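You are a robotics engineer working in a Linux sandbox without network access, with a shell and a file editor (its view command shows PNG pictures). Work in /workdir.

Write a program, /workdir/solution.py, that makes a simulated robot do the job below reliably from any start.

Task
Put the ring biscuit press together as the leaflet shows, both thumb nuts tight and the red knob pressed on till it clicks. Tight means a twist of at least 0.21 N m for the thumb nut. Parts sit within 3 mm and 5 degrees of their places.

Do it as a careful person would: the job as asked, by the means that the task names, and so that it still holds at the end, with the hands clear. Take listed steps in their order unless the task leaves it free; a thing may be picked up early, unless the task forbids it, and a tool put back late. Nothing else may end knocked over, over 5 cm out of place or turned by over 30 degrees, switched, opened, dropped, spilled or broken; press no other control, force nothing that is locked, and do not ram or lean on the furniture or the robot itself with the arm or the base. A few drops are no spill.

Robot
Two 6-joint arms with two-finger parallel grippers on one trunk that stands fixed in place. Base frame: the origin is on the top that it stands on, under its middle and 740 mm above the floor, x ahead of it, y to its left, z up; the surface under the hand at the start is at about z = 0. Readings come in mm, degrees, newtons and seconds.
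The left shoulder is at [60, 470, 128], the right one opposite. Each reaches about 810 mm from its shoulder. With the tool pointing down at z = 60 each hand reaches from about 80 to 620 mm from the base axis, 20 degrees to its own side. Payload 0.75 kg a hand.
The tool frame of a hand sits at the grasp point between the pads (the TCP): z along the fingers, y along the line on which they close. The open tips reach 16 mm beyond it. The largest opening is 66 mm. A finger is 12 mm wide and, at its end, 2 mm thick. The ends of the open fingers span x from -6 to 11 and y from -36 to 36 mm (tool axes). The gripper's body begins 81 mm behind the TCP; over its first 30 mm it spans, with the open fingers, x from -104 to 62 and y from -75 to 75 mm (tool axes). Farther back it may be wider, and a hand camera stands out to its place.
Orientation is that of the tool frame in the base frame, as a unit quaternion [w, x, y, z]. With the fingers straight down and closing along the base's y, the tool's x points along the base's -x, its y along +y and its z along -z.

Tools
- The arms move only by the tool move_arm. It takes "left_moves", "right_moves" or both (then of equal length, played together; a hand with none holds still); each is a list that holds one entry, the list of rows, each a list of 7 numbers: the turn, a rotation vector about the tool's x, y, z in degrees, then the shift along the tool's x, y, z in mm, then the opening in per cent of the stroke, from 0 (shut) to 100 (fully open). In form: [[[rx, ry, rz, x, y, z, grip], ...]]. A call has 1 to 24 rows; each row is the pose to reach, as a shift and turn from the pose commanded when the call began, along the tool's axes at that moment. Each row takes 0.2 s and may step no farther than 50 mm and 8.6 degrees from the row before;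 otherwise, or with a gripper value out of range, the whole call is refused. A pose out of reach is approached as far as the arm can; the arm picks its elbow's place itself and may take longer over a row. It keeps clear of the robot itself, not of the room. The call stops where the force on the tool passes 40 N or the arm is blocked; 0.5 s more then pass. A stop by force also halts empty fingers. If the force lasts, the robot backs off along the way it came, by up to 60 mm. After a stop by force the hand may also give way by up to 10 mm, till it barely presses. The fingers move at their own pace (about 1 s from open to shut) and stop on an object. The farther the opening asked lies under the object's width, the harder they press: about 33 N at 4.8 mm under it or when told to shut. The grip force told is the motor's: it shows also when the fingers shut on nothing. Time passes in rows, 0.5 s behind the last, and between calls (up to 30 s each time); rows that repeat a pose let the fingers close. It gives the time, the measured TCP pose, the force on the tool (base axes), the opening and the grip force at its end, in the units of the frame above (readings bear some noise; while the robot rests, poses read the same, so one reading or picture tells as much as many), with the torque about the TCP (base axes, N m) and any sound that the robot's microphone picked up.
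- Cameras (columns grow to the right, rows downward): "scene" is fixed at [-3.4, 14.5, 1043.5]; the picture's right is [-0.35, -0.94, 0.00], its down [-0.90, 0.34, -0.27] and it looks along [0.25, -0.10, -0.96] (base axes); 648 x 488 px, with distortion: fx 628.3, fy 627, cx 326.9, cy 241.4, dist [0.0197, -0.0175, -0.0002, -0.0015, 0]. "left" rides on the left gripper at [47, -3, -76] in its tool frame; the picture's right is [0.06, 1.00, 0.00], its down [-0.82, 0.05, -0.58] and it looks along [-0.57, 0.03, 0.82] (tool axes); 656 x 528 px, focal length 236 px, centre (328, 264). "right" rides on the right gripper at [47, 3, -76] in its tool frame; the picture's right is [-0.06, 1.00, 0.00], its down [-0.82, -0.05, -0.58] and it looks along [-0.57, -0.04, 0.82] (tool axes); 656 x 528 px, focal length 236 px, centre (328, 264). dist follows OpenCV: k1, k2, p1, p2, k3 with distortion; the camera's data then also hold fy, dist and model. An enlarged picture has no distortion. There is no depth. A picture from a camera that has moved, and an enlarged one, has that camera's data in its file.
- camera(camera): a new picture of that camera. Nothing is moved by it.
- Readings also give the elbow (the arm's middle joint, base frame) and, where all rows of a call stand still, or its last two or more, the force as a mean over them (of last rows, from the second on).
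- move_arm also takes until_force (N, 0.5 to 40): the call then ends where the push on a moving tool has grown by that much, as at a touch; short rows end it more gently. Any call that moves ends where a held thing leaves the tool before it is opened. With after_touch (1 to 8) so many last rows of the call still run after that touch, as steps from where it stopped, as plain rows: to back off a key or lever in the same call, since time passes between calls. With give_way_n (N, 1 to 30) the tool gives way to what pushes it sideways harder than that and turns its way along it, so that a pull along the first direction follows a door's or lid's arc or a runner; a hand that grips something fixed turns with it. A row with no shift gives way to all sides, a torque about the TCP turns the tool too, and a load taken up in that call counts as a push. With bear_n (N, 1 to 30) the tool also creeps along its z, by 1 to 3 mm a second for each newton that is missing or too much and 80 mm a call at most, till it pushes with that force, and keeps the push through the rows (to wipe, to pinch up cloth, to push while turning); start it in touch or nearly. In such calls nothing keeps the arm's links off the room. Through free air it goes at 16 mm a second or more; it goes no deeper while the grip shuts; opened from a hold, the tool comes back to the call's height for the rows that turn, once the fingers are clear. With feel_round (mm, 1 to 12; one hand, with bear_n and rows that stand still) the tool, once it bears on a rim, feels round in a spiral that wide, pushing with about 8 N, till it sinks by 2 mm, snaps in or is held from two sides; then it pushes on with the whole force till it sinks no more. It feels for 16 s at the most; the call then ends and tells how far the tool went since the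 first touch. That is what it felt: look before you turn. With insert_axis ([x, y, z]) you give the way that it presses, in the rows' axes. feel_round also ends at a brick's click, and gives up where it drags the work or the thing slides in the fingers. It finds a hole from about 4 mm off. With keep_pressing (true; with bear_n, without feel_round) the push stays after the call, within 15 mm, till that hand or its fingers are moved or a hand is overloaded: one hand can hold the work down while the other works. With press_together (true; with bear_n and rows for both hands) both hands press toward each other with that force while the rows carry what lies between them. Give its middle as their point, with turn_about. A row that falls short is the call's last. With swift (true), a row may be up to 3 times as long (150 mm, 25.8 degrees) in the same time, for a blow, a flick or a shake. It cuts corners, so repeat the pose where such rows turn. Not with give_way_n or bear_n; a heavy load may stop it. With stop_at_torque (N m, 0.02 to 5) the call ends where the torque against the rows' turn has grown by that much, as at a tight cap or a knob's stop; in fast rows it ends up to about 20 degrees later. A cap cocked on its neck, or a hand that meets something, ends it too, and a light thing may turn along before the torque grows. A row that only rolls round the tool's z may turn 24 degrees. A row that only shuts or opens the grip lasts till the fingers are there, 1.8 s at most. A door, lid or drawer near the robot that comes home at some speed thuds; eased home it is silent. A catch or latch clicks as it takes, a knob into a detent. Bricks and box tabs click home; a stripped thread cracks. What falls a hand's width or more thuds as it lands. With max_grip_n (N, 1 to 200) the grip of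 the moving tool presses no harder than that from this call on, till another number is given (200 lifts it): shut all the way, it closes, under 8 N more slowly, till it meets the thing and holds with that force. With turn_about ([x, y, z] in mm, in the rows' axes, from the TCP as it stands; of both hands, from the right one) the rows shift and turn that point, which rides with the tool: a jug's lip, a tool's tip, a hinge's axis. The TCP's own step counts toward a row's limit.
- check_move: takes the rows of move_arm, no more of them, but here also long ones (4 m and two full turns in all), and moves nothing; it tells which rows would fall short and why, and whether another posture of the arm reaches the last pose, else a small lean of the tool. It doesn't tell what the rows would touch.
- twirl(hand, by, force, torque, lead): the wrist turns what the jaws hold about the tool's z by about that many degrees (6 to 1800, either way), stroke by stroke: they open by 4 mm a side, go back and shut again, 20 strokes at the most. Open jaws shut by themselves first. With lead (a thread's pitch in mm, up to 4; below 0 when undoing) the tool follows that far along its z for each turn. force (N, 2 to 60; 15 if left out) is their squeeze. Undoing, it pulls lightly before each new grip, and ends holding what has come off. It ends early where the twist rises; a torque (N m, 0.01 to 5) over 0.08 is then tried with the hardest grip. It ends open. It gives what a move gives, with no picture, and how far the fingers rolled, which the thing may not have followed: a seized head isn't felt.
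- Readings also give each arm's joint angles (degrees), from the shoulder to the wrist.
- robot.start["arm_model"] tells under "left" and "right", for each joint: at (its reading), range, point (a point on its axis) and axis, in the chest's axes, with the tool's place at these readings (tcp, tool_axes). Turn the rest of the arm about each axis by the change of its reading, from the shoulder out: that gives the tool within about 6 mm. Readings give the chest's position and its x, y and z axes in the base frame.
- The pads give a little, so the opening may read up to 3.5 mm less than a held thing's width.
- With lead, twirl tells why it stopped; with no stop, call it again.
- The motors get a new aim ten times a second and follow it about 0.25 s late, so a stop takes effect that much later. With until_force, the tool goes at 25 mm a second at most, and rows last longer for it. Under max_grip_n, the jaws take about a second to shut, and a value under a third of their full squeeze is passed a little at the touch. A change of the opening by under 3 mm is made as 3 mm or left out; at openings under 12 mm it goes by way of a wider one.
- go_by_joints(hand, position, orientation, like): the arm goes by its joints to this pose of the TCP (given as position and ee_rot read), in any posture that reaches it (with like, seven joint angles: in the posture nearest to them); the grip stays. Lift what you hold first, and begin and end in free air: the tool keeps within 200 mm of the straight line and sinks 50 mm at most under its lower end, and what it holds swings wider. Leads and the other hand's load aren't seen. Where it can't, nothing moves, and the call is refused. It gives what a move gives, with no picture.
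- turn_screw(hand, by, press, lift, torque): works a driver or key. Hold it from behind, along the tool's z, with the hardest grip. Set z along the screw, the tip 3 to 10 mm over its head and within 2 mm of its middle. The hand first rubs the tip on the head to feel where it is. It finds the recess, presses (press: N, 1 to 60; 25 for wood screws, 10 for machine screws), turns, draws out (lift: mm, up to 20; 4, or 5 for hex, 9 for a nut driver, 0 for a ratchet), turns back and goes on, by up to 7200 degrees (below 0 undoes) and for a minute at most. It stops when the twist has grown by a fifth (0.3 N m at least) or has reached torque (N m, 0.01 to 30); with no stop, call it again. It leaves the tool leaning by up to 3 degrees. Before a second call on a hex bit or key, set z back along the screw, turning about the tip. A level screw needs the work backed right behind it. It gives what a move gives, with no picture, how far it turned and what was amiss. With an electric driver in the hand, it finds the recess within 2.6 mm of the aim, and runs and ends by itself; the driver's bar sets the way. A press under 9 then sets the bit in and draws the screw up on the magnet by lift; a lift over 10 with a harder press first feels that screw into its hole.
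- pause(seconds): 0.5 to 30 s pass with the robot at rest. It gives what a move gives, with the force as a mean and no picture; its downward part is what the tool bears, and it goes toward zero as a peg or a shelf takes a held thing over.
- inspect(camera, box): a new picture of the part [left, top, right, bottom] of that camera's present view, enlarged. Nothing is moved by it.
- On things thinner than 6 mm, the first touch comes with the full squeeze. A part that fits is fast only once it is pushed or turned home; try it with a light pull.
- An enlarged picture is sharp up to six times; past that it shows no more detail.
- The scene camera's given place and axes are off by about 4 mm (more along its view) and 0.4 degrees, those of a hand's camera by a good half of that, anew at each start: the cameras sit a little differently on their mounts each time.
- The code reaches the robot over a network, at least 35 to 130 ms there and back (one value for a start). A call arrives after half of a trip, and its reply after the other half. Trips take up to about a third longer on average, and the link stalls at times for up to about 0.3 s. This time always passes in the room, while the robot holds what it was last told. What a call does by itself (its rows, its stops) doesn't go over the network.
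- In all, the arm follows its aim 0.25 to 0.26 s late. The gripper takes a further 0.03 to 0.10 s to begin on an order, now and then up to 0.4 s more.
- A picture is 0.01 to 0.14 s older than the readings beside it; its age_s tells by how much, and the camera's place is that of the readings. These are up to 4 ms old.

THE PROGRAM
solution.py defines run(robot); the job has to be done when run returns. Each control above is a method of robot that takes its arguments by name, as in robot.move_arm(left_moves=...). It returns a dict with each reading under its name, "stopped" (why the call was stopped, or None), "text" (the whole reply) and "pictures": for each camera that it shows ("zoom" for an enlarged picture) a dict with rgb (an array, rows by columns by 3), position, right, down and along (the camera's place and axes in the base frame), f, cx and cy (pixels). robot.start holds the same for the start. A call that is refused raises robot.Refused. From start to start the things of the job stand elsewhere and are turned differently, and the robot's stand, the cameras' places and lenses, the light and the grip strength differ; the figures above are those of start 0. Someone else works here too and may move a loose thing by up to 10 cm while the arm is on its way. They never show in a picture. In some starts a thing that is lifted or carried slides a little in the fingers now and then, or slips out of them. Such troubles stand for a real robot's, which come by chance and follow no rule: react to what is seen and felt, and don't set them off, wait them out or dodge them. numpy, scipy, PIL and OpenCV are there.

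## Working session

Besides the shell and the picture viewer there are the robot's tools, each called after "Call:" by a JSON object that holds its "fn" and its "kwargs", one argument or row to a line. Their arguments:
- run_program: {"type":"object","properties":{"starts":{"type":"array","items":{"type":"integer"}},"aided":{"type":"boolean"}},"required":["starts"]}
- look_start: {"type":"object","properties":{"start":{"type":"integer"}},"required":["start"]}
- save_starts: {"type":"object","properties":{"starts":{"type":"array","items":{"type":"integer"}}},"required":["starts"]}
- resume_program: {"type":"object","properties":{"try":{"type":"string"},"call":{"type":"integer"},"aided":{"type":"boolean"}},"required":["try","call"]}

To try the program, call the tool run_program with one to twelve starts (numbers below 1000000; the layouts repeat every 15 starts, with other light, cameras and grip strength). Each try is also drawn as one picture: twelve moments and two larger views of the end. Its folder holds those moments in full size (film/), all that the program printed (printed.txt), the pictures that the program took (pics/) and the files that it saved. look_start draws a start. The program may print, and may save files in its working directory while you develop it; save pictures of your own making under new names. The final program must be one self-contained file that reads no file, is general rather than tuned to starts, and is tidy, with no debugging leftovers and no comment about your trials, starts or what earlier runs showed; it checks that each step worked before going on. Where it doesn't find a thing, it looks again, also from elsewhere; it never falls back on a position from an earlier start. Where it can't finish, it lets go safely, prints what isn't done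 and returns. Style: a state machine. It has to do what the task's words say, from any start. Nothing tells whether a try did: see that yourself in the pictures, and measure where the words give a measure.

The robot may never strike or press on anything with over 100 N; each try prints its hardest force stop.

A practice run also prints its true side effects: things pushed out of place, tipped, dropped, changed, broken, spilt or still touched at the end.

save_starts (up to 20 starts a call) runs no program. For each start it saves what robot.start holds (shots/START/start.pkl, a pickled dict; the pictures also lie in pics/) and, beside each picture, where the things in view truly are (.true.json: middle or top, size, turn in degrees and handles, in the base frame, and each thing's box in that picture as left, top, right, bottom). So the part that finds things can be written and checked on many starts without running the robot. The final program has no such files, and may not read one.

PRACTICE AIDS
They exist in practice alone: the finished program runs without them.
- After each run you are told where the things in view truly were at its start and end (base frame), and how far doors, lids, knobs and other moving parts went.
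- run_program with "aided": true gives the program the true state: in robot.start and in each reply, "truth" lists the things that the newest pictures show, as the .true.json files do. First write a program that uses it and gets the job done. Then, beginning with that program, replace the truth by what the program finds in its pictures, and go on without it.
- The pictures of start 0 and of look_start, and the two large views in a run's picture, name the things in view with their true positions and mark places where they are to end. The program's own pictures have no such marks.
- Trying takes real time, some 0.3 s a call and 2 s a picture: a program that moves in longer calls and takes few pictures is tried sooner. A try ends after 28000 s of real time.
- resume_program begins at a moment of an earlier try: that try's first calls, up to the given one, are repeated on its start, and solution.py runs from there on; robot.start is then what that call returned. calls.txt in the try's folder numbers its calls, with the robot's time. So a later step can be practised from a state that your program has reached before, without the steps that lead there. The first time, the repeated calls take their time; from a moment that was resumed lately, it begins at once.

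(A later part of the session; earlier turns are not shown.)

```bash
cd /workdir && cat src/a_geom.py src/e_kin.py src/f_model.py src/g_arm.py
```

```text
from collections import Counter
from contextlib import suppress
from functools import cached_property, lru_cache, partial
from itertools import islice

import cv2
import numpy as np
from scipy.spatial import ConvexHull
from scipy.spatial.transform import Rotation

X, Y, Z = np.eye(3)
TURNS = np.arange(0, 360, 15.0)
SKEW = np.array([np.cross(np.eye(3), axis).ravel() for axis in (X, Y, Z)])


# ---------------------------------------------------------------- geometry

def unit(v):
    v = np.asarray(v, float)
    return v / np.maximum(norm(v), 1e-12)[..., None]


def norm(v):
    return np.sqrt(np.einsum('...i,...i', v, v))


def rot(vector):
    """Rotation matrix of a rotation vector in degrees; a stack of vectors gives a stack of matrices."""
    vector = np.radians(np.asarray(vector, float))
    if vector.ndim == 1:
        return cv2.Rodrigues(vector)[0]
    turn = norm(vector)[:, None, None] + 1e-12
    skew = (vector @ SKEW).reshape(-1, 3, 3) / turn
    return np.eye(3) + np.sin(turn) * skew + (1 - np.cos(turn)) * skew @ skew


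def about(axis, degrees):
    return rot(np.multiply.outer(degrees, axis))


def rotvec(R):
    return np.degrees(Rotation.from_matrix(R).as_rotvec())


def angle(a, b):
    return np.degrees(np.arccos(np.clip(np.sum(unit(a) * unit(b), -1), -1, 1)))


def swing(a, b):
    """The smallest rotation that takes direction a to direction b."""
    axis = np.cross(unit(a), unit(b))
    if norm(axis) < 1e-9:
        axis = np.cross(a, X if abs(unit(a)[0]) < 0.9 else Y)
    return about(unit(axis), angle(a, b))


def heading(v):
    return np.degrees(np.arctan2(v[..., 1], v[..., 0]))


def level(azimuth):
    turn = np.radians(azimuth)
    return np.stack([np.cos(turn), np.sin(turn), 0 * turn], -1)


def flat(v):
    return v * np.array([1, 1, 0])


def ramp(values, low, high):
    return np.clip((values - low) / (high - low), 0, 1)


def wrap(degrees):
    return (degrees + 180.0) % 360.0 - 180.0


def apply(R, v):
    return (R @ v[..., None])[..., 0]


class Pose:
    """A rigid transform, or a stack of them; p is in mm."""

    def __init__(self, R=np.eye(3), p=(0, 0, 0)):
        self.R, self.p = np.asarray(R, float), np.asarray(p, float)
        if self.R.shape[:-2] != self.p.shape[:-1]:
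            count = np.broadcast_shapes(self.R.shape[:-2], self.p.shape[:-1])
            self.R, self.p = np.broadcast_to(self.R, count + (3, 3)), np.broadcast_to(self.p, count + (3,))

    @staticmethod
    def join(poses):
        return Pose(np.concatenate([pose.R.reshape(-1, 3, 3) for pose in poses]),
                    np.concatenate([pose.p.reshape(-1, 3) for pose in poses]))

    def __getitem__(self, index):
        return Pose(self.R[index], self.p[index])

    def __len__(self):
        return len(self.p)

    def __matmul__(self, other):
        return Pose(self.R @ other.R, apply(self.R, other.p) + self.p)

    def __call__(self, points):
        origin = self.p if self.p.ndim == 1 or np.ndim(points) == 1 else self.p[:, None]
        return np.asarray(points, float) @ np.swapaxes(self.R, -1, -2) + origin

    def local(self, points):
        return (np.asarray(points, float) - self.p) @ self.R

    def inv(self):
        back = np.swapaxes(self.R, -1, -2)
        return Pose(back, -apply(back, self.p))

    def shifted(self, shift):
        return Pose(self.R, self.p + shift)

    def turned(self, R, pivot):
        return Pose(R @ self.R, apply(R, self.p - pivot) + pivot)

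    def toward(self, other, share):
        return Pose(about(rotvec(other.R @ self.R.T), share) @ self.R,
                    self.p + np.multiply.outer(share, other.p - self.p))

    def gap(self, other):
        """Distance (mm) and turn (degrees) to another pose."""
        return norm(other.p - self.p), norm(rotvec(other.R @ np.swapaxes(self.R, -1, -2)))

    @property
    def axis(self):
        return self.R[..., 2]


# ---------------------------------------------------------------- the arm's build

SHOULDERS = {'left': np.array([60, 470, 128.0]), 'right': np.array([60, -470, 128.0])}
UPPER_ARM, UPPER_BEND, FOREARM, HAND = 305.85, 11.227, 300.0, 199.7
TOOL_AXES = np.array([[0, 0, 1], [0, 1, 0], [-1, 0, 0.0]])
JOINT_LOW = np.array([-170, -95, 28, -150, 12, -168.0])
JOINT_HIGH = np.array([170, 66, 168, 150, 119, 168.0])
OPEN = 66.0
PAD, TIP = np.array([3.0, 0, 9.0]), np.array([3.8, 0, 16.5])
FINGER = np.array([(16.5, -1.1, 8.7, 0, 2.4), (-33, -21.1, 18.1, 6.1, 26.4), (-58, -29, 28, 9, 28)])


def tool_rotation(azimuth, tilt):
    """The tool pointing down, leaning by tilt toward an azimuth, with its camera on the near side."""
    return about(Z, azimuth) @ about(Y, 90 - tilt) @ TOOL_AXES


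def chain(shoulder, q):
    """Tool pose, and a point on and the direction of each joint's axis."""
    q = np.asarray(q).T
    waist = about(Z, q[0])
    elbow = shoulder + (waist @ about(Y, q[1] + UPPER_BEND))[..., 2] * UPPER_ARM
    fore = waist @ about(Y, q[1] + q[2] - 90)
    wrist = elbow + fore[..., 0] * FOREARM
    rolled = fore @ about(X, q[3])
    R = rolled @ about(Y, q[4]) @ about(X, q[5]) @ TOOL_AXES
    points = np.stack(np.broadcast_arrays(shoulder, shoulder, elbow, wrist, wrist, wrist), -2)
    axes = np.stack([waist[..., 2], waist[..., 1], waist[..., 1], fore[..., 0], rolled[..., 1], R[..., 2]], -2)
    return Pose(R, wrist + R[..., 2] * HAND), points, axes


def joints_for(shoulder, tool):
    """Joint angles (elbow up, wrist bent down) for a tool pose, or as near to it as the arm stretches."""
    to_wrist = tool.p - tool.axis * HAND - shoulder
    span = np.clip(norm(to_wrist), 10, UPPER_ARM + FOREARM - 1e-3)
    rise = 90 - angle(to_wrist, Z)
    at_shoulder, at_wrist = (np.degrees(np.arccos(np.clip((span ** 2 + a ** 2 - b ** 2) / (2 * span * a), -1, 1)))
                             for a, b in ((UPPER_ARM, FOREARM), (FOREARM, UPPER_ARM)))
    waist, lift, dip = heading(to_wrist), 90 - rise - at_shoulder - UPPER_BEND, at_wrist - rise
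    M = about(Y, -dip) @ about(Z, -waist) @ tool.R @ TOOL_AXES.T
    hand = np.degrees([np.arctan2(M[..., 1, 0], -M[..., 2, 0]), np.arccos(np.clip(M[..., 0, 0], -1, 1)),
                       np.arctan2(M[..., 0, 1], M[..., 0, 2])])
    return np.stack([waist, lift, dip - lift + 90, *hand], -1)


def finger(side, width, grown=0.0):
    """The hull of a finger in the tool frame; grown, it is the part of the picture that the finger may hide."""
    rows = FINGER if grown else FINGER[:2]
    corners = [(x, side * (width / 2 + y), z + grown) for z, x0, x1, y0, y1 in rows
               for x in (x0 - grown, x1 + grown) for y in (y0 - grown, y1 + grown)]
    if grown:
        corners += [(x, side * (width / 2 + y), -81) for x in (-24, 24) for y in (2, 32)]
    return Hull(np.array(corners), beyond=-10)


@lru_cache(None)
def finger_balls(width):
    """Balls (x, y, z, radius) that fill the fingers in the tool frame."""
    balls = []
    for z in (15, 11, 6, 0, -8, -18, -30, -44):
        x0, x1, y0, y1 = (np.interp(z, FINGER[::-1, 0], column) for column in FINGER[::-1, 1:].T)
        radius = (y1 - y0) / 2
        balls += [(x, side * (width / 2 + y0 + radius), z, radius) for side in (1, -1)
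                  for x in np.linspace(x0 + 0.7 * radius, x1 - 0.7 * radius, 4)]
    return np.array(balls)


@lru_cache(None)
def palm_balls(width):
    """Balls that fill the rest of the hand: finger roots, rail, both cameras and the wrist."""
    balls = [(x, side * (width / 2 + 18), z, 13) for side in (1, -1) for x, z in ((-17, -54), (17, -54), (0, -70))]
    balls += [(x, y, -93, 14) for x in (-10, 10) for y in np.linspace(-65, 65, 9)]
    balls += [(x, y, -102, 5) for x in (-29, 29) for y in np.linspace(-70, 70, 11)]
    balls += [(52, 0, -85, 13), (33, 0, -90, 8), (-30, 0, -97, 9), (-48, 0, -132, 14)]
    balls += [(x, y, z, 15) for x, z in ((-91, -117), (-70, -129)) for y in (-10, 10)]
    balls += [(-8, 0, -125, 30), (0, 0, -160, 38), (0, 0, -200, 45)]
    return np.array(balls, float)


class ArmModel:
    """Where the hand truly is for a reading. A Kalman filter learns, from pictures of the stand, the joints' offsets
    and sag, the arm's mounting, and a last twist that holds only near the posture where it was seen."""
    SPREAD = np.array([0.8] * 3 + [2.0] * 3 + [0.0, 0.5, 0.5, 1.0, 1.0, 0.0] + [4, 4, 2, 0.3, 0.3, 0.3] + [0.8] * 3 + [0.2] * 3)

    def __init__(self, shoulder):
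        self.shoulder, self.seen_at = shoulder, None
        self.state = np.zeros(24)
        self.doubt = np.diag(self.SPREAD ** 2)

    def loads(self, q):
        """Gravity's torque at each joint, in units of its own."""
        tool, points, axes = chain(self.shoulder, q)
        masses = [(1, 0.8, (points[..., 1, :] + points[..., 2, :]) / 2),
                  (2, 0.8, (points[..., 2, :] + points[..., 3, :]) / 2), (5, 1.0, tool.p - 100 * tool.axis)]
        torques = sum(mass * np.sum(axes * np.cross(at[..., None, :] - points, -Z), -1) * (np.arange(6) <= last)
                      for last, mass, at in masses)
        return torques / [1, 800, 400, 100, 100, 100]

    def nearness(self, q):
        return 0.0 * q[..., 0] if self.seen_at is None else np.exp(-(norm(q - self.seen_at) / 50) ** 2)

    def true(self, q):
        offsets, sag, base, local = self.state.reshape(4, 6)
        tool = chain(self.shoulder, q + offsets + sag * self.loads(q))[0]
        tool = tool.turned(rot(base[3:]), self.shoulder).shifted(base[:3])
        twist = np.multiply.outer(self.nearness(q), local)
        return Pose(rot(twist[..., 3:]) @ tool.R, tool.p + twist[..., :3])

    def joints(self, pose, rounds=3):
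        """The readings at which the hand truly is at a pose, or as near to it as the arm stretches."""
        q = joints_for(self.shoulder, pose)
        for _ in range(rounds):
            q = joints_for(self.shoulder, pose @ self.true(q).inv() @ chain(self.shoulder, q)[0])
        return q

    def move_to(self, q):
        keep = np.concatenate([np.ones(18), np.full(6, min(self.nearness(q), 0.95))])
        self.state[18:] *= self.nearness(q)
        self.doubt = self.doubt * np.outer(keep, keep) + np.diag(self.SPREAD ** 2 * (1 - keep ** 2))
        self.seen_at = q

    def slopes(self, q, pivot):
        """How a point that rides with the hand shifts and turns with each of the model's numbers."""
        def turns(axes, origins):
            return np.hstack([np.radians(np.cross(axes, pivot - origins)), axes])

        tool, points, axes = chain(self.shoulder, q)
        joints, shifts = turns(axes, points), np.eye(3, 6)
        return np.vstack([joints, joints * self.loads(q)[:, None], shifts, turns(np.eye(3), self.shoulder),
                          shifts, turns(np.eye(3), tool.p)]).T

    def expected(self, q, point):
        """The covariance with which a thing at a point may appear shifted and turned from the hand."""
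        self.move_to(q)
        slopes = self.slopes(q, point)
        return 2 * slopes @ self.doubt @ slopes.T + within(1.5, 0.4)

    def learn(self, q, fit):
        """Take in the fit of the stand, seen from the hand at the readings q. A fit that is far from what was expected
        means that the stand has been nudged; the arm's mounting then follows it."""
        wanted = fit.motion.inv() @ self.true(q)
        slopes = self.slopes(q, fit.pivot)
        error = change_of(fit.motion.inv(), fit.pivot)
        if error @ np.linalg.solve(slopes @ self.doubt @ slopes.T + fit.doubt, error) > 30:
            self.doubt[12:18, 12:18] += within(norm(error[:3]) * (X + Y + 0.2 * Z) + 3 * abs(error[5]), error[5] * Z)
        gain = self.doubt @ slopes.T @ np.linalg.inv(slopes @ self.doubt @ slopes.T + fit.doubt)
        before = self.state.copy()
        for _ in range(3):
            error = change_of(wanted @ self.true(q).inv(), fit.pivot)
            self.state = before + gain @ (error + slopes @ (self.state - before))
        self.doubt = self.doubt - gain @ slopes @ self.doubt


# ---------------------------------------------------------------- driving an arm

class Trouble(Exception):
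    """A step did not go as planned."""


def quaternion_matrix(q):
    return Rotation.from_quat([q[1], q[2], q[3], q[0]]).as_matrix()


def camera_pose(picture):
    u, _, v = np.linalg.svd(np.array([picture['right'], picture['down'], picture['along']]).T)
    return Pose(u @ v, picture['position'])


class Arm:
    """One arm, moved by where the hand truly is. Each joint rests off its command by a sag and, against the way
    that it came, by its friction; both are learnt from the readings and added to the commands."""
    PLAY = np.array([0.12, 0.72, 0.5, 0.15, 0.3, 0.1])

    def __init__(self, rig, side, start):
        self.rig, self.side, self.shoulder = rig, side, SHOULDERS[side]
        self.model = ArmModel(self.shoulder)
        self.note(start)
        self.sent, self.opening, self.held = self.read, OPEN, None
        self.mount = self.told_mount = self.read.inv() @ camera_pose(start['pictures'][side])
        self.pictures = 1
        self.lag = np.stack([np.zeros(6), self.PLAY], 1)
        self.lag_doubt = np.array([np.diag([0.4 ** 2, (0.3 * play) ** 2]) for play in self.PLAY])

    def note(self, reply):
        side = self.side
        self.read = Pose(quaternion_matrix(reply[side + '_ee_rot']), reply[side + '_position'])
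        self.q, self.width = joints_for(self.shoulder, self.read), reply[side + '_grip_width']
        self.force, self.torque = np.array(reply[side + '_force']), np.array(reply[side + '_ft_torque'])

    def note_camera(self, camera):
        """The arm creeps at rest, so its newest reading is the place of its camera."""
        self.pictures += 1
        self.told_mount = self.told_mount.toward(self.read.inv() @ camera, 1 / self.pictures)
        self.q = joints_for(self.shoulder, camera @ self.told_mount.inv())

    @property
    def pose(self):
        return self.model.true(self.q)

    @property
    def load(self):
        return self.held.moved(self.pose)

    @property
    def holding(self):
        return self.held is not None and self.spans(self.held.kind)

    def spans(self, kind):
        """Whether the fingers are as far apart as a part is wide."""
        return -4.5 < self.width - KINDS[kind].width < 2.5

    def send(self, commands, opening=None, **options):
        """Play commanded poses; tells why they stopped, if they did."""
        self.opening = self.opening if opening is None else opening
        before = Pose.join([self.sent, commands])[:-1]
        shifts, turns = before.gap(commands)
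        counts = np.maximum(shifts / 49, turns / 8.4) // (3 if options.get('swift') else 1) + 1
        commands = Pose.join([before[i].toward(commands[i], np.arange(1, count + 1) / count)
                              for i, count in enumerate(counts)])
        for first in range(0, len(commands), 24):
            part = commands[first:first + 24]
            steps, grips = self.sent.inv() @ part, np.full(len(part), min(self.opening / OPEN, 1) * 100)
            rows = np.column_stack([rotvec(steps.R), steps.p, grips]).tolist()
            reply = self.rig.call('move_arm', **{self.side + '_moves': [rows]}, **options)
            self.sent = part[-1]
            if reply['stopped']:
                self.sent = self.read
                return reply['stopped']
        return None

    def commands(self, q):
        """The commands that take the joints through the readings q, and the ways that they go at the end."""
        padded = np.vstack([self.q, self.q, q, q[-1]])
        ways = np.clip((padded[3:] - padded[:-3]) / 0.1, -1, 1)
        return chain(self.shoulder, q + self.lag[:, 0] + self.lag[:, 1] * ways)[0], ways[-1]

    def follow(self, rows, free=True, hold=1, opening=None, **options):
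        """Go through true poses, one to a row. Only a move in free air teaches the joints' lag."""
        q, before = self.model.joints(rows), self.q
        commands, ways = self.commands(q)
        stopped = self.send(Pose.join([commands] + [commands[-1]] * hold), opening, **options)
        if free and not stopped:
            self.learn_lag(ways, norm(self.q - before))
        return stopped

    def learn_lag(self, ways, travel):
        behind = joints_for(self.shoulder, self.sent) - self.q
        self.lag_doubt[:, 0, 0] += 0.1 ** 2 + min(0.01 * travel, 0.3) ** 2
        for j in np.flatnonzero(np.abs(ways) > 0.9):
            slope = np.array([1, ways[j]])
            gain = self.lag_doubt[j] @ slope / (slope @ self.lag_doubt[j] @ slope + 0.1 ** 2)
            self.lag[j] += gain * np.clip(behind[j] - slope @ self.lag[j], -1, 1)
            self.lag_doubt[j] -= np.outer(gain, slope @ self.lag_doubt[j])

    def travel(self, path, pace=32.0, **options):
        """Follow a finely stepped path at up to pace mm to the row, easing in and out."""
        shifts, turns = path[:-1].gap(path[1:])
        joints = np.abs(np.diff(joints_for(self.shoulder, path), axis=0)).max(1)
        effort = np.cumsum([0, *np.maximum.reduce([shifts / pace, turns / 6, joints / 8])])
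        count = int(effort[-1]) + 1
        speeds = np.ones(count) if count < 4 else np.array([0.5, *np.ones(count - 1), 0.6, 0.25])
        places = np.interp(np.cumsum(speeds) / speeds.sum() * effort[-1], effort, np.arange(len(path)))
        rows = [path[i].toward(path[i + 1], place - i) for place in places for i in [min(int(place), len(path) - 2)]]
        return self.follow(Pose.join(rows), **options)

    def line(self, pose, pace=12.0, **options):
        return self.travel(straight(self.pose, pose), pace, **options)

    def settle(self, pose, within=1.0, tries=3):
        for _ in range(tries):
            if norm(self.pose(PAD) - pose(PAD)) < within:
                break
            self.line(pose)

    def grip(self, opening, **options):
        """Open or shut the fingers with the joints at ease."""
        return self.send(self.commands(self.q[None])[0], opening, **options)


def straight(start, end):
    shift, turn = start.gap(end)
    return start.toward(end, np.linspace(0, 1, int(max(shift / 8, turn / 2)) + 2))
```

```bash
cd /workdir && cat src/h_plan.py
```

```text
# ---------------------------------------------------------------- what is in the way

ROOM_SIDE = 568.0
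FIXTURES = [Body('post', Pose(), Shape().turned([(0, 0), (50, 0), (50, 50), (36, 50), (36, 125), (0, 125)])),
            Body('boom', Pose(about(Y, -17), 100 * Z), Shape().turned([(0, 0), (26, 0), (26, 550), (0, 550)])),
            Body('head', Pose(p=(-125, 0, 640)), Shape().turned([(0, 0), (80, 0), (80, 85), (0, 85)]))]
FIXTURES += [Body('foot', Pose(p=flat(p)), Shape().turned([(0, 0), (110, 0), (110, 28), (125, 28), (125, 90), (0, 90)]))
             for p in SHOULDERS.values()]


def arm_balls(shoulder, tools, width, held=None):
    """Centres (for each pose), radii and wanted margins of the balls that fill an arm and what it holds."""
    hand = np.vstack([finger_balls(width), palm_balls(width)] + ([] if held is None else [filling(held)]))
    joints = chain(shoulder, joints_for(shoulder, tools))[1]
    links = [joints[:, i, None] + (joints[:, i + 1, None] - joints[:, i, None]) * np.linspace(first, 1, 6)[:, None]
             for i, first in ((1, 0.45), (2, 0.2))]
    radii = np.concatenate([hand[:, 3], [42] * 5 + [52] + [38] * 6])
    margins = np.concatenate([np.interp(hand[:, 2], [-70, 10], [8, 1.0]), [12] * 12])
    return np.concatenate([tools(hand[:, :3])] + links, 1), radii, margins


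def filling(body):
    """Balls that roughly fill a body."""
    balls = []
    for solid in body.shape.solids:
        half = np.array([*np.broadcast_to(solid.size, 2), (solid.high - solid.low) / 2])
        radius = max(half.min(), 4.0)
        steps = [np.linspace(-h, h, int(2 * h / radius / 1.5) + 1 + (h > 0)) for h in np.maximum(half - radius, 0)]
        grid = np.stack(np.meshgrid(*steps), -1).reshape(-1, 3)
        if solid.round:
            grid[:, :2] *= np.minimum(1, max(half[0] - radius, 0) / (norm(grid[:, :2]) + 1e-6))[:, None]
        centres = body.pose(grid + [*solid.centre, solid.low + half[2]])
        balls.append(np.column_stack([centres, np.full(len(grid), radius)]))
    return np.vstack(balls)


class World:
    """The stand, the parts in place on it, the loose parts and the other things on the table.
    Ghosts are parts that a closer look did not bear out."""

    def __init__(self):
        self.stand, self.placed, self.loose, self.others, self.ghosts = None, {}, [], [], []

    @property
    def press(self):
        return [self.stand, *self.placed.values()] if self.stand else []

    @property
    def bodies(self):
        return self.press + self.loose + self.others

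    def distances(self, centres, skip=(), balls=None):
        """How far each point is from the table, the walls, the things and, if given, a set of balls."""
        found = np.minimum(centres[..., 2], ROOM_SIDE - np.abs(centres[..., 1]))
        for body in self.bodies + FIXTURES:
            near = norm(centres - body.middle) < body.radius + 80
            if near.any() and not any(body is other for other in skip):
                found[near] = np.minimum(found[near], body.distance(centres[near]))
        return found if balls is None else np.minimum(found, ball_distances(centres, balls))

    def slack(self, arm, tools, width, skip=(), balls=None, held=None):
        """For each pose the least clearance of the arm, as a share of the margin that is wanted."""
        centres, radii, margins = arm_balls(arm.shoulder, tools, width, held)
        return ((self.distances(centres, skip, balls) - radii) / margins).min(1)

    def ground(self, x, y):
        """The height of the table, a board or the stand's base at each place."""
        heights = np.zeros(TABLE_HIGH[::-1] - TABLE_LOW[::-1], np.float32)
        for body in [body for body in self.others if body.kind == 'board'] + self.press[:1]:
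            base = body.shape.solids[0]
            outline = body.pose(np.array([(1, 1, 0), (1, -1, 0), (-1, -1, 0), (-1, 1, 0)]) * [*base.size - 3, 0])
            cv2.fillConvexPoly(heights, np.int32(outline[:, :2] - TABLE_LOW), round(base.high + 0.5))
        if self.stand:
            cv2.circle(heights, np.int32(self.stand.pose.p[:2] - TABLE_LOW), 30, 23, 8)
        return cv2.remap(heights, np.float32(x - TABLE_LOW[0]), np.float32(y - TABLE_LOW[1]), cv2.INTER_NEAREST)

    def free_spots(self, part):
        """A few bare places on the table where a part is in nobody's way, best first."""
        spots = np.array([(x, y, 4.0) for x in range(90, 500, 15) for y in range(-400, 401, 15)])
        room = np.min([body.distance(spots) + 20 * (body.kind == 'board') for body in self.bodies + FIXTURES
                       if body is not part], 0)
        costs = np.maximum(part.radius + 45 - room, 0) / 5 + np.maximum(200 - norm(spots - self.stand.pose.p), 0) / 15
        costs += norm(spots - part.middle) / 150 + np.maximum(np.abs(spots[:, 1]) - 330, 0) / 20
        costs[room < part.shape.high[0] + 28] = np.inf
        chosen = []
        while np.isfinite(costs.min()) and len(chosen) < 4:
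            chosen.append(flat(spots[np.argmin(costs)]))
            costs[norm(spots - chosen[-1]) < 90] = np.inf
        return chosen

    def on_stand(self, body):
        """Whether a loose part lies where the press is to be built."""
        points = self.stand.pose.local(filling(body)[:, :3])
        return np.any((np.abs(points[:, 0]) < 95) & (np.abs(points[:, 1]) < 48))


def ball_distances(points, balls):
    centres, radii = balls
    squares = np.sum(points ** 2, -1)[..., None] - 2 * points @ centres.T + np.sum(centres ** 2, -1)
    return (np.sqrt(np.maximum(squares, 0)) - radii).min(-1)


def space_of(arm, tools=None):
    """The balls of an arm where it is, or at poses that it is to take, grown for safety."""
    centres, radii, _ = arm_balls(arm.shoulder, Pose.join([arm.pose if tools is None else tools]), OPEN)
    wanted = np.flatnonzero((radii > 8) | (np.arange(len(radii)) < 8))
    return centres[:, wanted].reshape(-1, 3), np.tile(radii[wanted] + 10, len(centres))


def posture_cost(arm, tools):
    """How awkward each pose is for the arm; infinite where it is out of reach."""
    q = arm.model.joints(tools, rounds=1)
    cost = (np.maximum(55 - q[..., 2], 0) / 20) ** 2 + (np.maximum(q[..., 2] - 145, 0) / 25) ** 2
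    cost += (np.maximum(35 - q[..., 4], 0) / 20) ** 2 + (np.maximum(q[..., 4] - 105, 0) / 15) ** 2
    cost += (q[..., 3] / 110) ** 2 + (q[..., 5] / 150) ** 4
    return np.where(np.all((q > JOINT_LOW) & (q < JOINT_HIGH), -1), cost, np.inf)


def crowding(slack):
    return np.where(slack > 0.3, 1.5 * np.maximum(2 - slack, 0) ** 2, np.inf)


def cheapest(costs, extra, limit=np.inf, tries=40):
    """The index and total of the least cost, where extra(index) adds a part that is slow to work out."""
    best, least = None, limit
    for index in np.argsort(costs)[:tries]:
        if costs[index] >= least:
            break
        total = costs[index] + extra(index)
        if total < least:
            best, least = index, total
    return best, (np.inf if best is None else least)


# ---------------------------------------------------------------- routes

def by_joints(arm, start, end):
    first, last = joints_for(arm.shoulder, start), joints_for(arm.shoulder, end)
    shares = np.linspace(0, 1, int(np.abs(last - first).max() / 1.5) + 2)
    return chain(arm.shoulder, first + np.outer(shares, last - first))[0]


def route(world, arm, goal, skip=(), margin=14.0):
    """A clear path to a pose: straight out of the start, by the joints, and straight into the goal."""
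    start, other = arm.pose, space_of(arm.rig.other(arm))
    width = max(arm.width, arm.opening)

    def survey(tools):
        centres, radii, _ = arm_balls(arm.shoulder, tools, width, arm.held)
        return centres, world.distances(centres, skip, other) - radii

    end_centres, end_room = survey(Pose.join([start, goal]))

    def clear(path):
        q = joints_for(arm.shoulder, path)
        low, high = np.minimum(JOINT_LOW, q[[0, -1]].min(0)) - 4, np.maximum(JOINT_HIGH, q[[0, -1]].max(0)) + 4
        if np.any((q < low) | (q > high)) or np.abs(np.diff(q, axis=0)).max() > 20:
            return False
        centres, room = survey(path[::2])
        wanted = (end_room[:, None] - 1.5 + 0.12 * norm(centres - end_centres[:, None])).min(0)
        return np.all(room >= np.minimum(wanted, margin))

    def exits(pose):
        back = unit(flat(-pose.axis) + 1e-3 * flat(arm.shoulder - pose.p))
        shifts = [0 * Z, 40 * Z, 90 * Z, 160 * Z, -60 * pose.axis, -130 * pose.axis, 70 * back, 130 * back + 30 * Z]
        ends = [pose.shifted(shift) for shift in shifts]
        return [end for end in ends if np.isfinite(posture_cost(arm, end)) and clear(straight(pose, end))] or [pose]

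    def length(*poses):
        return sum(norm(a.p - b.p) for a, b in zip(poses, poses[1:]))

    pairs = sorted(((a, b) for a in exits(start) for b in exits(goal)), key=lambda pair: length(start, *pair, goal))
    random = np.random.default_rng(0)
    trials = [[a, b] for a, b in pairs]
    for k in range(240):
        a, b = pairs[random.integers(len(pairs))]
        middle = (joints_for(arm.shoulder, a) + joints_for(arm.shoulder, b)) / 2
        middle += [0, -12, 0, 0, 0, 0] + random.normal(size=6) * np.array([8, 8, 10, 15, 15, 20]) * (1 + k / 100)
        trials.append([a, chain(arm.shoulder, np.clip(middle, JOINT_LOW, JOINT_HIGH))[0], b])
    for stops in trials:
        legs = [by_joints(arm, a, b) for a, b in zip(stops, stops[1:])]
        if all(clear(leg) for leg in legs):
            return Pose.join([straight(start, stops[0]), *legs, straight(stops[-1], goal)])
    raise Trouble('no clear way for the %s arm' % arm.side)


# ---------------------------------------------------------------- grips

APPROACH, HOVER = 50.0, 9.0


def holds_of(name):
    """Ways to hold a part: the tool's pose in the part's frame, its lean from the part's axis, and a cost."""
    kind = KINDS[name]
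    for lean in np.arange(-45, 46, 7.5) if kind.plate else np.arange(-172.5, 180, 7.5):
        R = tool_rotation(0, lean)
        for rank, place in enumerate(kind.holds):
            if kind.plate:
                point = [place, 0, 4.3 + (finger_balls(0)[:8, :3] - PAD).dot(-R[2]).max()]
                yield Pose(R, point - R @ PAD), lean, (place / 14) ** 2 + (lean / 40) ** 2
            else:
                for short in (0, 3) if 50 < abs(lean) < 130 else (0,):
                    cost = 0.4 * rank + ((abs(lean) - 33) / 45) ** 2 + short / 4
                    yield Pose(R, Z * place - R @ (PAD + Z * short)), lean, cost


def spun(body):
    """The poses in which a part looks the same as it does now."""
    kind, pose = KINDS[body.kind], body.pose
    if not kind.plate:
        pose = Pose(about(Z, heading(pose.axis)) @ about(Y, angle(pose.axis, Z)), pose.p)
    poses = [pose]
    if kind.reversible:
        poses.append(pose @ Pose().turned(about(Y, 180), body.centre))
    return Pose.join([each @ Pose(about(Z, TURNS[::12] if kind.plate else TURNS)) for each in poses])


class Goal:
    """Poses in which a part may be let go, how far above them it comes in, and how far it may fall at most."""

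    def __init__(self, poses, rise, lean=(-180, 180), fall=0.0, seat=False):
        self.poses, self.lean, self.fall, self.seat = poses, lean, fall, seat
        self.heights = np.linspace(0, rise, int(rise / (5 if fall else 20)) + 2)


def seat_goal(world, step):
    name, side = step
    kind = KINDS[name]
    poses = world.stand.pose @ Pose(about(Z, TURNS[::12] if kind.plate else TURNS), (side * POST_X, 0, kind.seat))
    return Goal(poses, kind.gates[0] + HOVER, kind.lean, kind.fall, seat=True)


def table_goals(world, part):
    """Goals on the table, those first that leave the part upright."""
    sketch = sketch_of(part.kind)
    for tilt in KINDS[part.kind].rests:
        for spot in world.free_spots(part):
            R = np.concatenate([about(Z, TURNS) @ about(Y, tilt) @ about(Z, spin) for spin in (0, 180)[:1 + (tilt > 0)]])
            yield Goal(sketch.rested(Pose(R, spot - R @ part.centre), world)[0], 40.0)


class Grip:
    """A plan: the tool's pose at the pick, the part's pose in the tool, and where the part goes."""

    def __init__(self, arm, part, pick, in_hand, goal, target, cost):
        self.arm, self.part, self.pick, self.in_hand = arm, part, pick, in_hand
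        self.goal, self.target, self.cost = goal, target, cost


def gape(name, spare):
    return min(KINDS[name].width + spare, OPEN)


def way_in(tools, goal):
    """How far back along the fingers the hand comes in from outside the posts."""
    under = np.maximum(POST_TOP - tools.p[..., 2] - goal.heights[-1], 0) * goal.seat
    return np.minimum(under, 45 / (norm(flat(tools.axis)) + 0.01))


def put_costs(arm, goal, hold):
    tools = goal.poses @ hold
    tops = tools.shifted(Z * goal.heights[-1])
    passed = Pose.join([tools, tops, tops.shifted(-way_in(tools, goal)[:, None] * tools.axis)])
    return posture_cost(arm, passed).reshape(3, -1).mean(0)


def put_crowding(world, arm, part, goal, target, hold):
    """The cost of what is near the hand as it brings a part, lets go and leaves; and how far the part has to fall."""
    width, tool = gape(part.kind, 8), target @ hold
    costs = crowding(world.slack(arm, tool.shifted(np.outer(goal.heights, Z)), width, [part]))
    totals = np.maximum.accumulate(costs[::-1])[::-1] + goal.heights / 10
    totals[goal.heights > goal.fall] = np.inf
    lowest = np.argmin(totals)
    if not goal.fall and np.isfinite(totals[lowest]):
        backs = tool.shifted(np.outer(np.linspace(15, max(way_in(tool, goal), 45), 5), -tool.axis))
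        leaving = world.slack(arm, backs, width, [part])
        coming = world.slack(arm, backs.shifted(Z * goal.heights[-1]), width, [part], held=part.at(hold.inv()))
        totals[lowest] += crowding(np.minimum(leaving, coming)).max() / 2
    return totals[lowest], goal.heights[lowest]


def pick_crowding(world, arm, part, tool):
    shifts = np.vstack([np.outer([0, 15, 30, APPROACH], -tool.axis), np.outer([20, APPROACH], Z)])
    return crowding(world.slack(arm, tool.shifted(shifts), gape(part.kind, 16), [part])).max()


def plan_put(world, arm, part, goal, hold, limit=np.inf):
    """The best of a goal's poses for a part that is held in a certain way, and its cost; or None."""
    index, cost = cheapest(put_costs(arm, goal, hold),
                           lambda i: put_crowding(world, arm, part, goal, goal.poses[i], hold)[0], limit)
    return None if index is None else (goal.poses[index], cost)


def plan_grip(world, arms, part, goal, shunned=()):
    """The best way for one of the arms to take a part and bring it to a goal, or None."""
    kind, poses, options = KINDS[part.kind], spun(part), []
    bare, palm, fingers = part.at(Pose()), palm_balls(kind.width), finger_balls(kind.width + 3)
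    arms = [arm for arm in arms if norm(part.middle - arm.shoulder) < 760]
    for hold, lean, cost in holds_of(part.kind):
        if not goal.lean[0] <= lean <= goal.lean[1] or np.min(bare.distance(hold(palm[:, :3])) - palm[:, 3]) < 5 \
                or np.min(bare.distance(hold(fingers[:, :3])) - fingers[:, 3]) < 0:
            continue
        picks = poses @ hold
        picks = picks[picks.axis[:, 2] < -0.2]
        for arm in arms if len(picks) else ():
            passed = Pose.join([picks.shifted(shift) for shift in (0 * Z, -APPROACH * picks.axis, APPROACH * Z)])
            costs = cost + posture_cost(arm, passed).reshape(3, -1).mean(0) + 3 * picks.R[:, 2, 1] ** 2
            costs += max(-np.sign(arm.shoulder[1]) * part.middle[1], 0) / 40
            costs += sum(2.0 * (picks.gap(failed)[1] < 25) for failed in shunned)
            if np.isfinite(costs.min()):
                options.append((costs.min(), put_costs(arm, goal, hold).min(), arm, hold, picks, costs))
    best = None
    for least_pick, least_put, arm, hold, picks, costs in sorted(options, key=lambda option: option[0] + option[1]):
        limit = best.cost if best else np.inf
        if least_pick + least_put >= limit:
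            break
        index, cost = cheapest(costs, lambda i: pick_crowding(world, arm, part, picks[i]), limit - least_put)
        put = None if index is None else plan_put(world, arm, part, goal, hold, limit - cost)
        if put:
            best = Grip(arm, part, picks[index], hold.inv(), goal, put[0], cost + put[1])
    return best


def plan_aside(world, arms, part, goal=None, shunned=()):
    """A way to put a part down elsewhere: if a goal is given, so that it can be brought there next,
    or else stands more upright than now."""
    spare, start = None, part.pose
    for aside in table_goals(world, part):
        grip = plan_grip(world, arms, part, aside, shunned)
        if grip and goal:
            part.pose = grip.target
            onward = plan_grip(world, arms, part, goal)
            part.pose = start
            if not onward:
                spare = spare or (grip if angle(grip.target.axis, Z) < angle(start.axis, Z) - 30 else None)
                continue
        if grip:
            return grip
    return spare


class Turning:
    """A way to turn a nut: the hand swings clockwise about the post, from a first azimuth through an arc."""
    GAPE = 38.0

    def __init__(self, arm, point, lean, first=0.0, arc=0.0):
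        self.arm, self.point, self.lean, self.first, self.arc = arm, point, lean, first, arc

    def tools(self, turn, drop=0.0):
        R = tool_rotation(self.first - turn, self.lean)
        return Pose(R, self.point - np.multiply.outer(drop, Z) - R @ PAD)


def plan_turning(world, arms, nut, point):
    """The longest easy swing of a hand about a nut, with the pads at a point."""
    options, turns = [], np.arange(0, 720, 7.5)
    for arm in arms:
        for lean in (0, 5, 10, 15, 20, 26, 33):
            tools = Turning(arm, point, lean).tools(turns)
            costs = posture_cost(arm, tools)
            fine = (costs < 4.5) & (world.slack(arm, tools, Turning.GAPE, [nut]) > 1)
            steady = np.abs(np.diff(joints_for(arm.shoulder, tools), axis=0)).max(1) < 15
            run = 0
            for end, linked in enumerate(fine[1:] & fine[:-1] & steady, 1):
                run = min(run + 1, 32) if linked else 0
                if run >= 8:
                    options.append((costs[end - run:end + 1].mean() + lean / 12 + 40 / run,
                                    Turning(arm, point, lean, -turns[end - run], 7.5 * run)))
    if not options:
        raise Trouble('no way to turn the nut')
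    return min(options, key=lambda option: option[0])[1]


def plan_push(world, arms, knob, top):
    """An arm and a pose for pushing down on the knob with the shut fingertips."""
    turns, tilts = [part.ravel() for part in np.meshgrid(TURNS, np.arange(0, 46, 5.0))]
    R = tool_rotation(turns, tilts)
    tools, options = Pose(R, top - R @ TIP), []
    for arm in arms:
        costs = np.maximum(posture_cost(arm, tools.shifted(25 * Z)), posture_cost(arm, tools)) + (tilts / 25) ** 2
        index, cost = cheapest(costs + norm(arm.pose.p - top) / 300,
                               lambda i: crowding(world.slack(arm, tools[i:i + 1], 0, [knob]))[0])
        if index is not None:
            options.append((cost, arm, tools[index]))
    if not options:
        raise Trouble('no way to push on the knob')
    return min(options, key=lambda option: option[0])[1:]


def plan_look(world, arm, point, distance, cost_of, balls=None, skip=()):
    """A pose from which the hand's camera sees a point beside the fingers; cost_of rates the lines of sight."""
    sight = about(Y, -13) @ Z
    turns, tilts, spans = [part.ravel() for part in np.meshgrid(TURNS, np.arange(-15, 76, 10.0), [1, 1.25])]
    R = tool_rotation(turns, tilts)
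    tools = Pose(R, point - apply(R, arm.mount.p + np.outer(spans * distance, sight)))
    costs = posture_cost(arm, tools) + cost_of(R @ sight) + 2 * (spans - 1) + norm(tools.p - arm.pose.p) / 600

    def near(i):
        return crowding(world.slack(arm, tools[i:i + 1], OPEN, skip, balls) / 2.5)[0] \
            + 20 * (world.distances(tools[i](PAD[None]), skip)[0] < 35)

    index, _ = cheapest(costs, near, tries=200)
    if index is None:
        raise Trouble('no place to look from')
    return tools[index]
```

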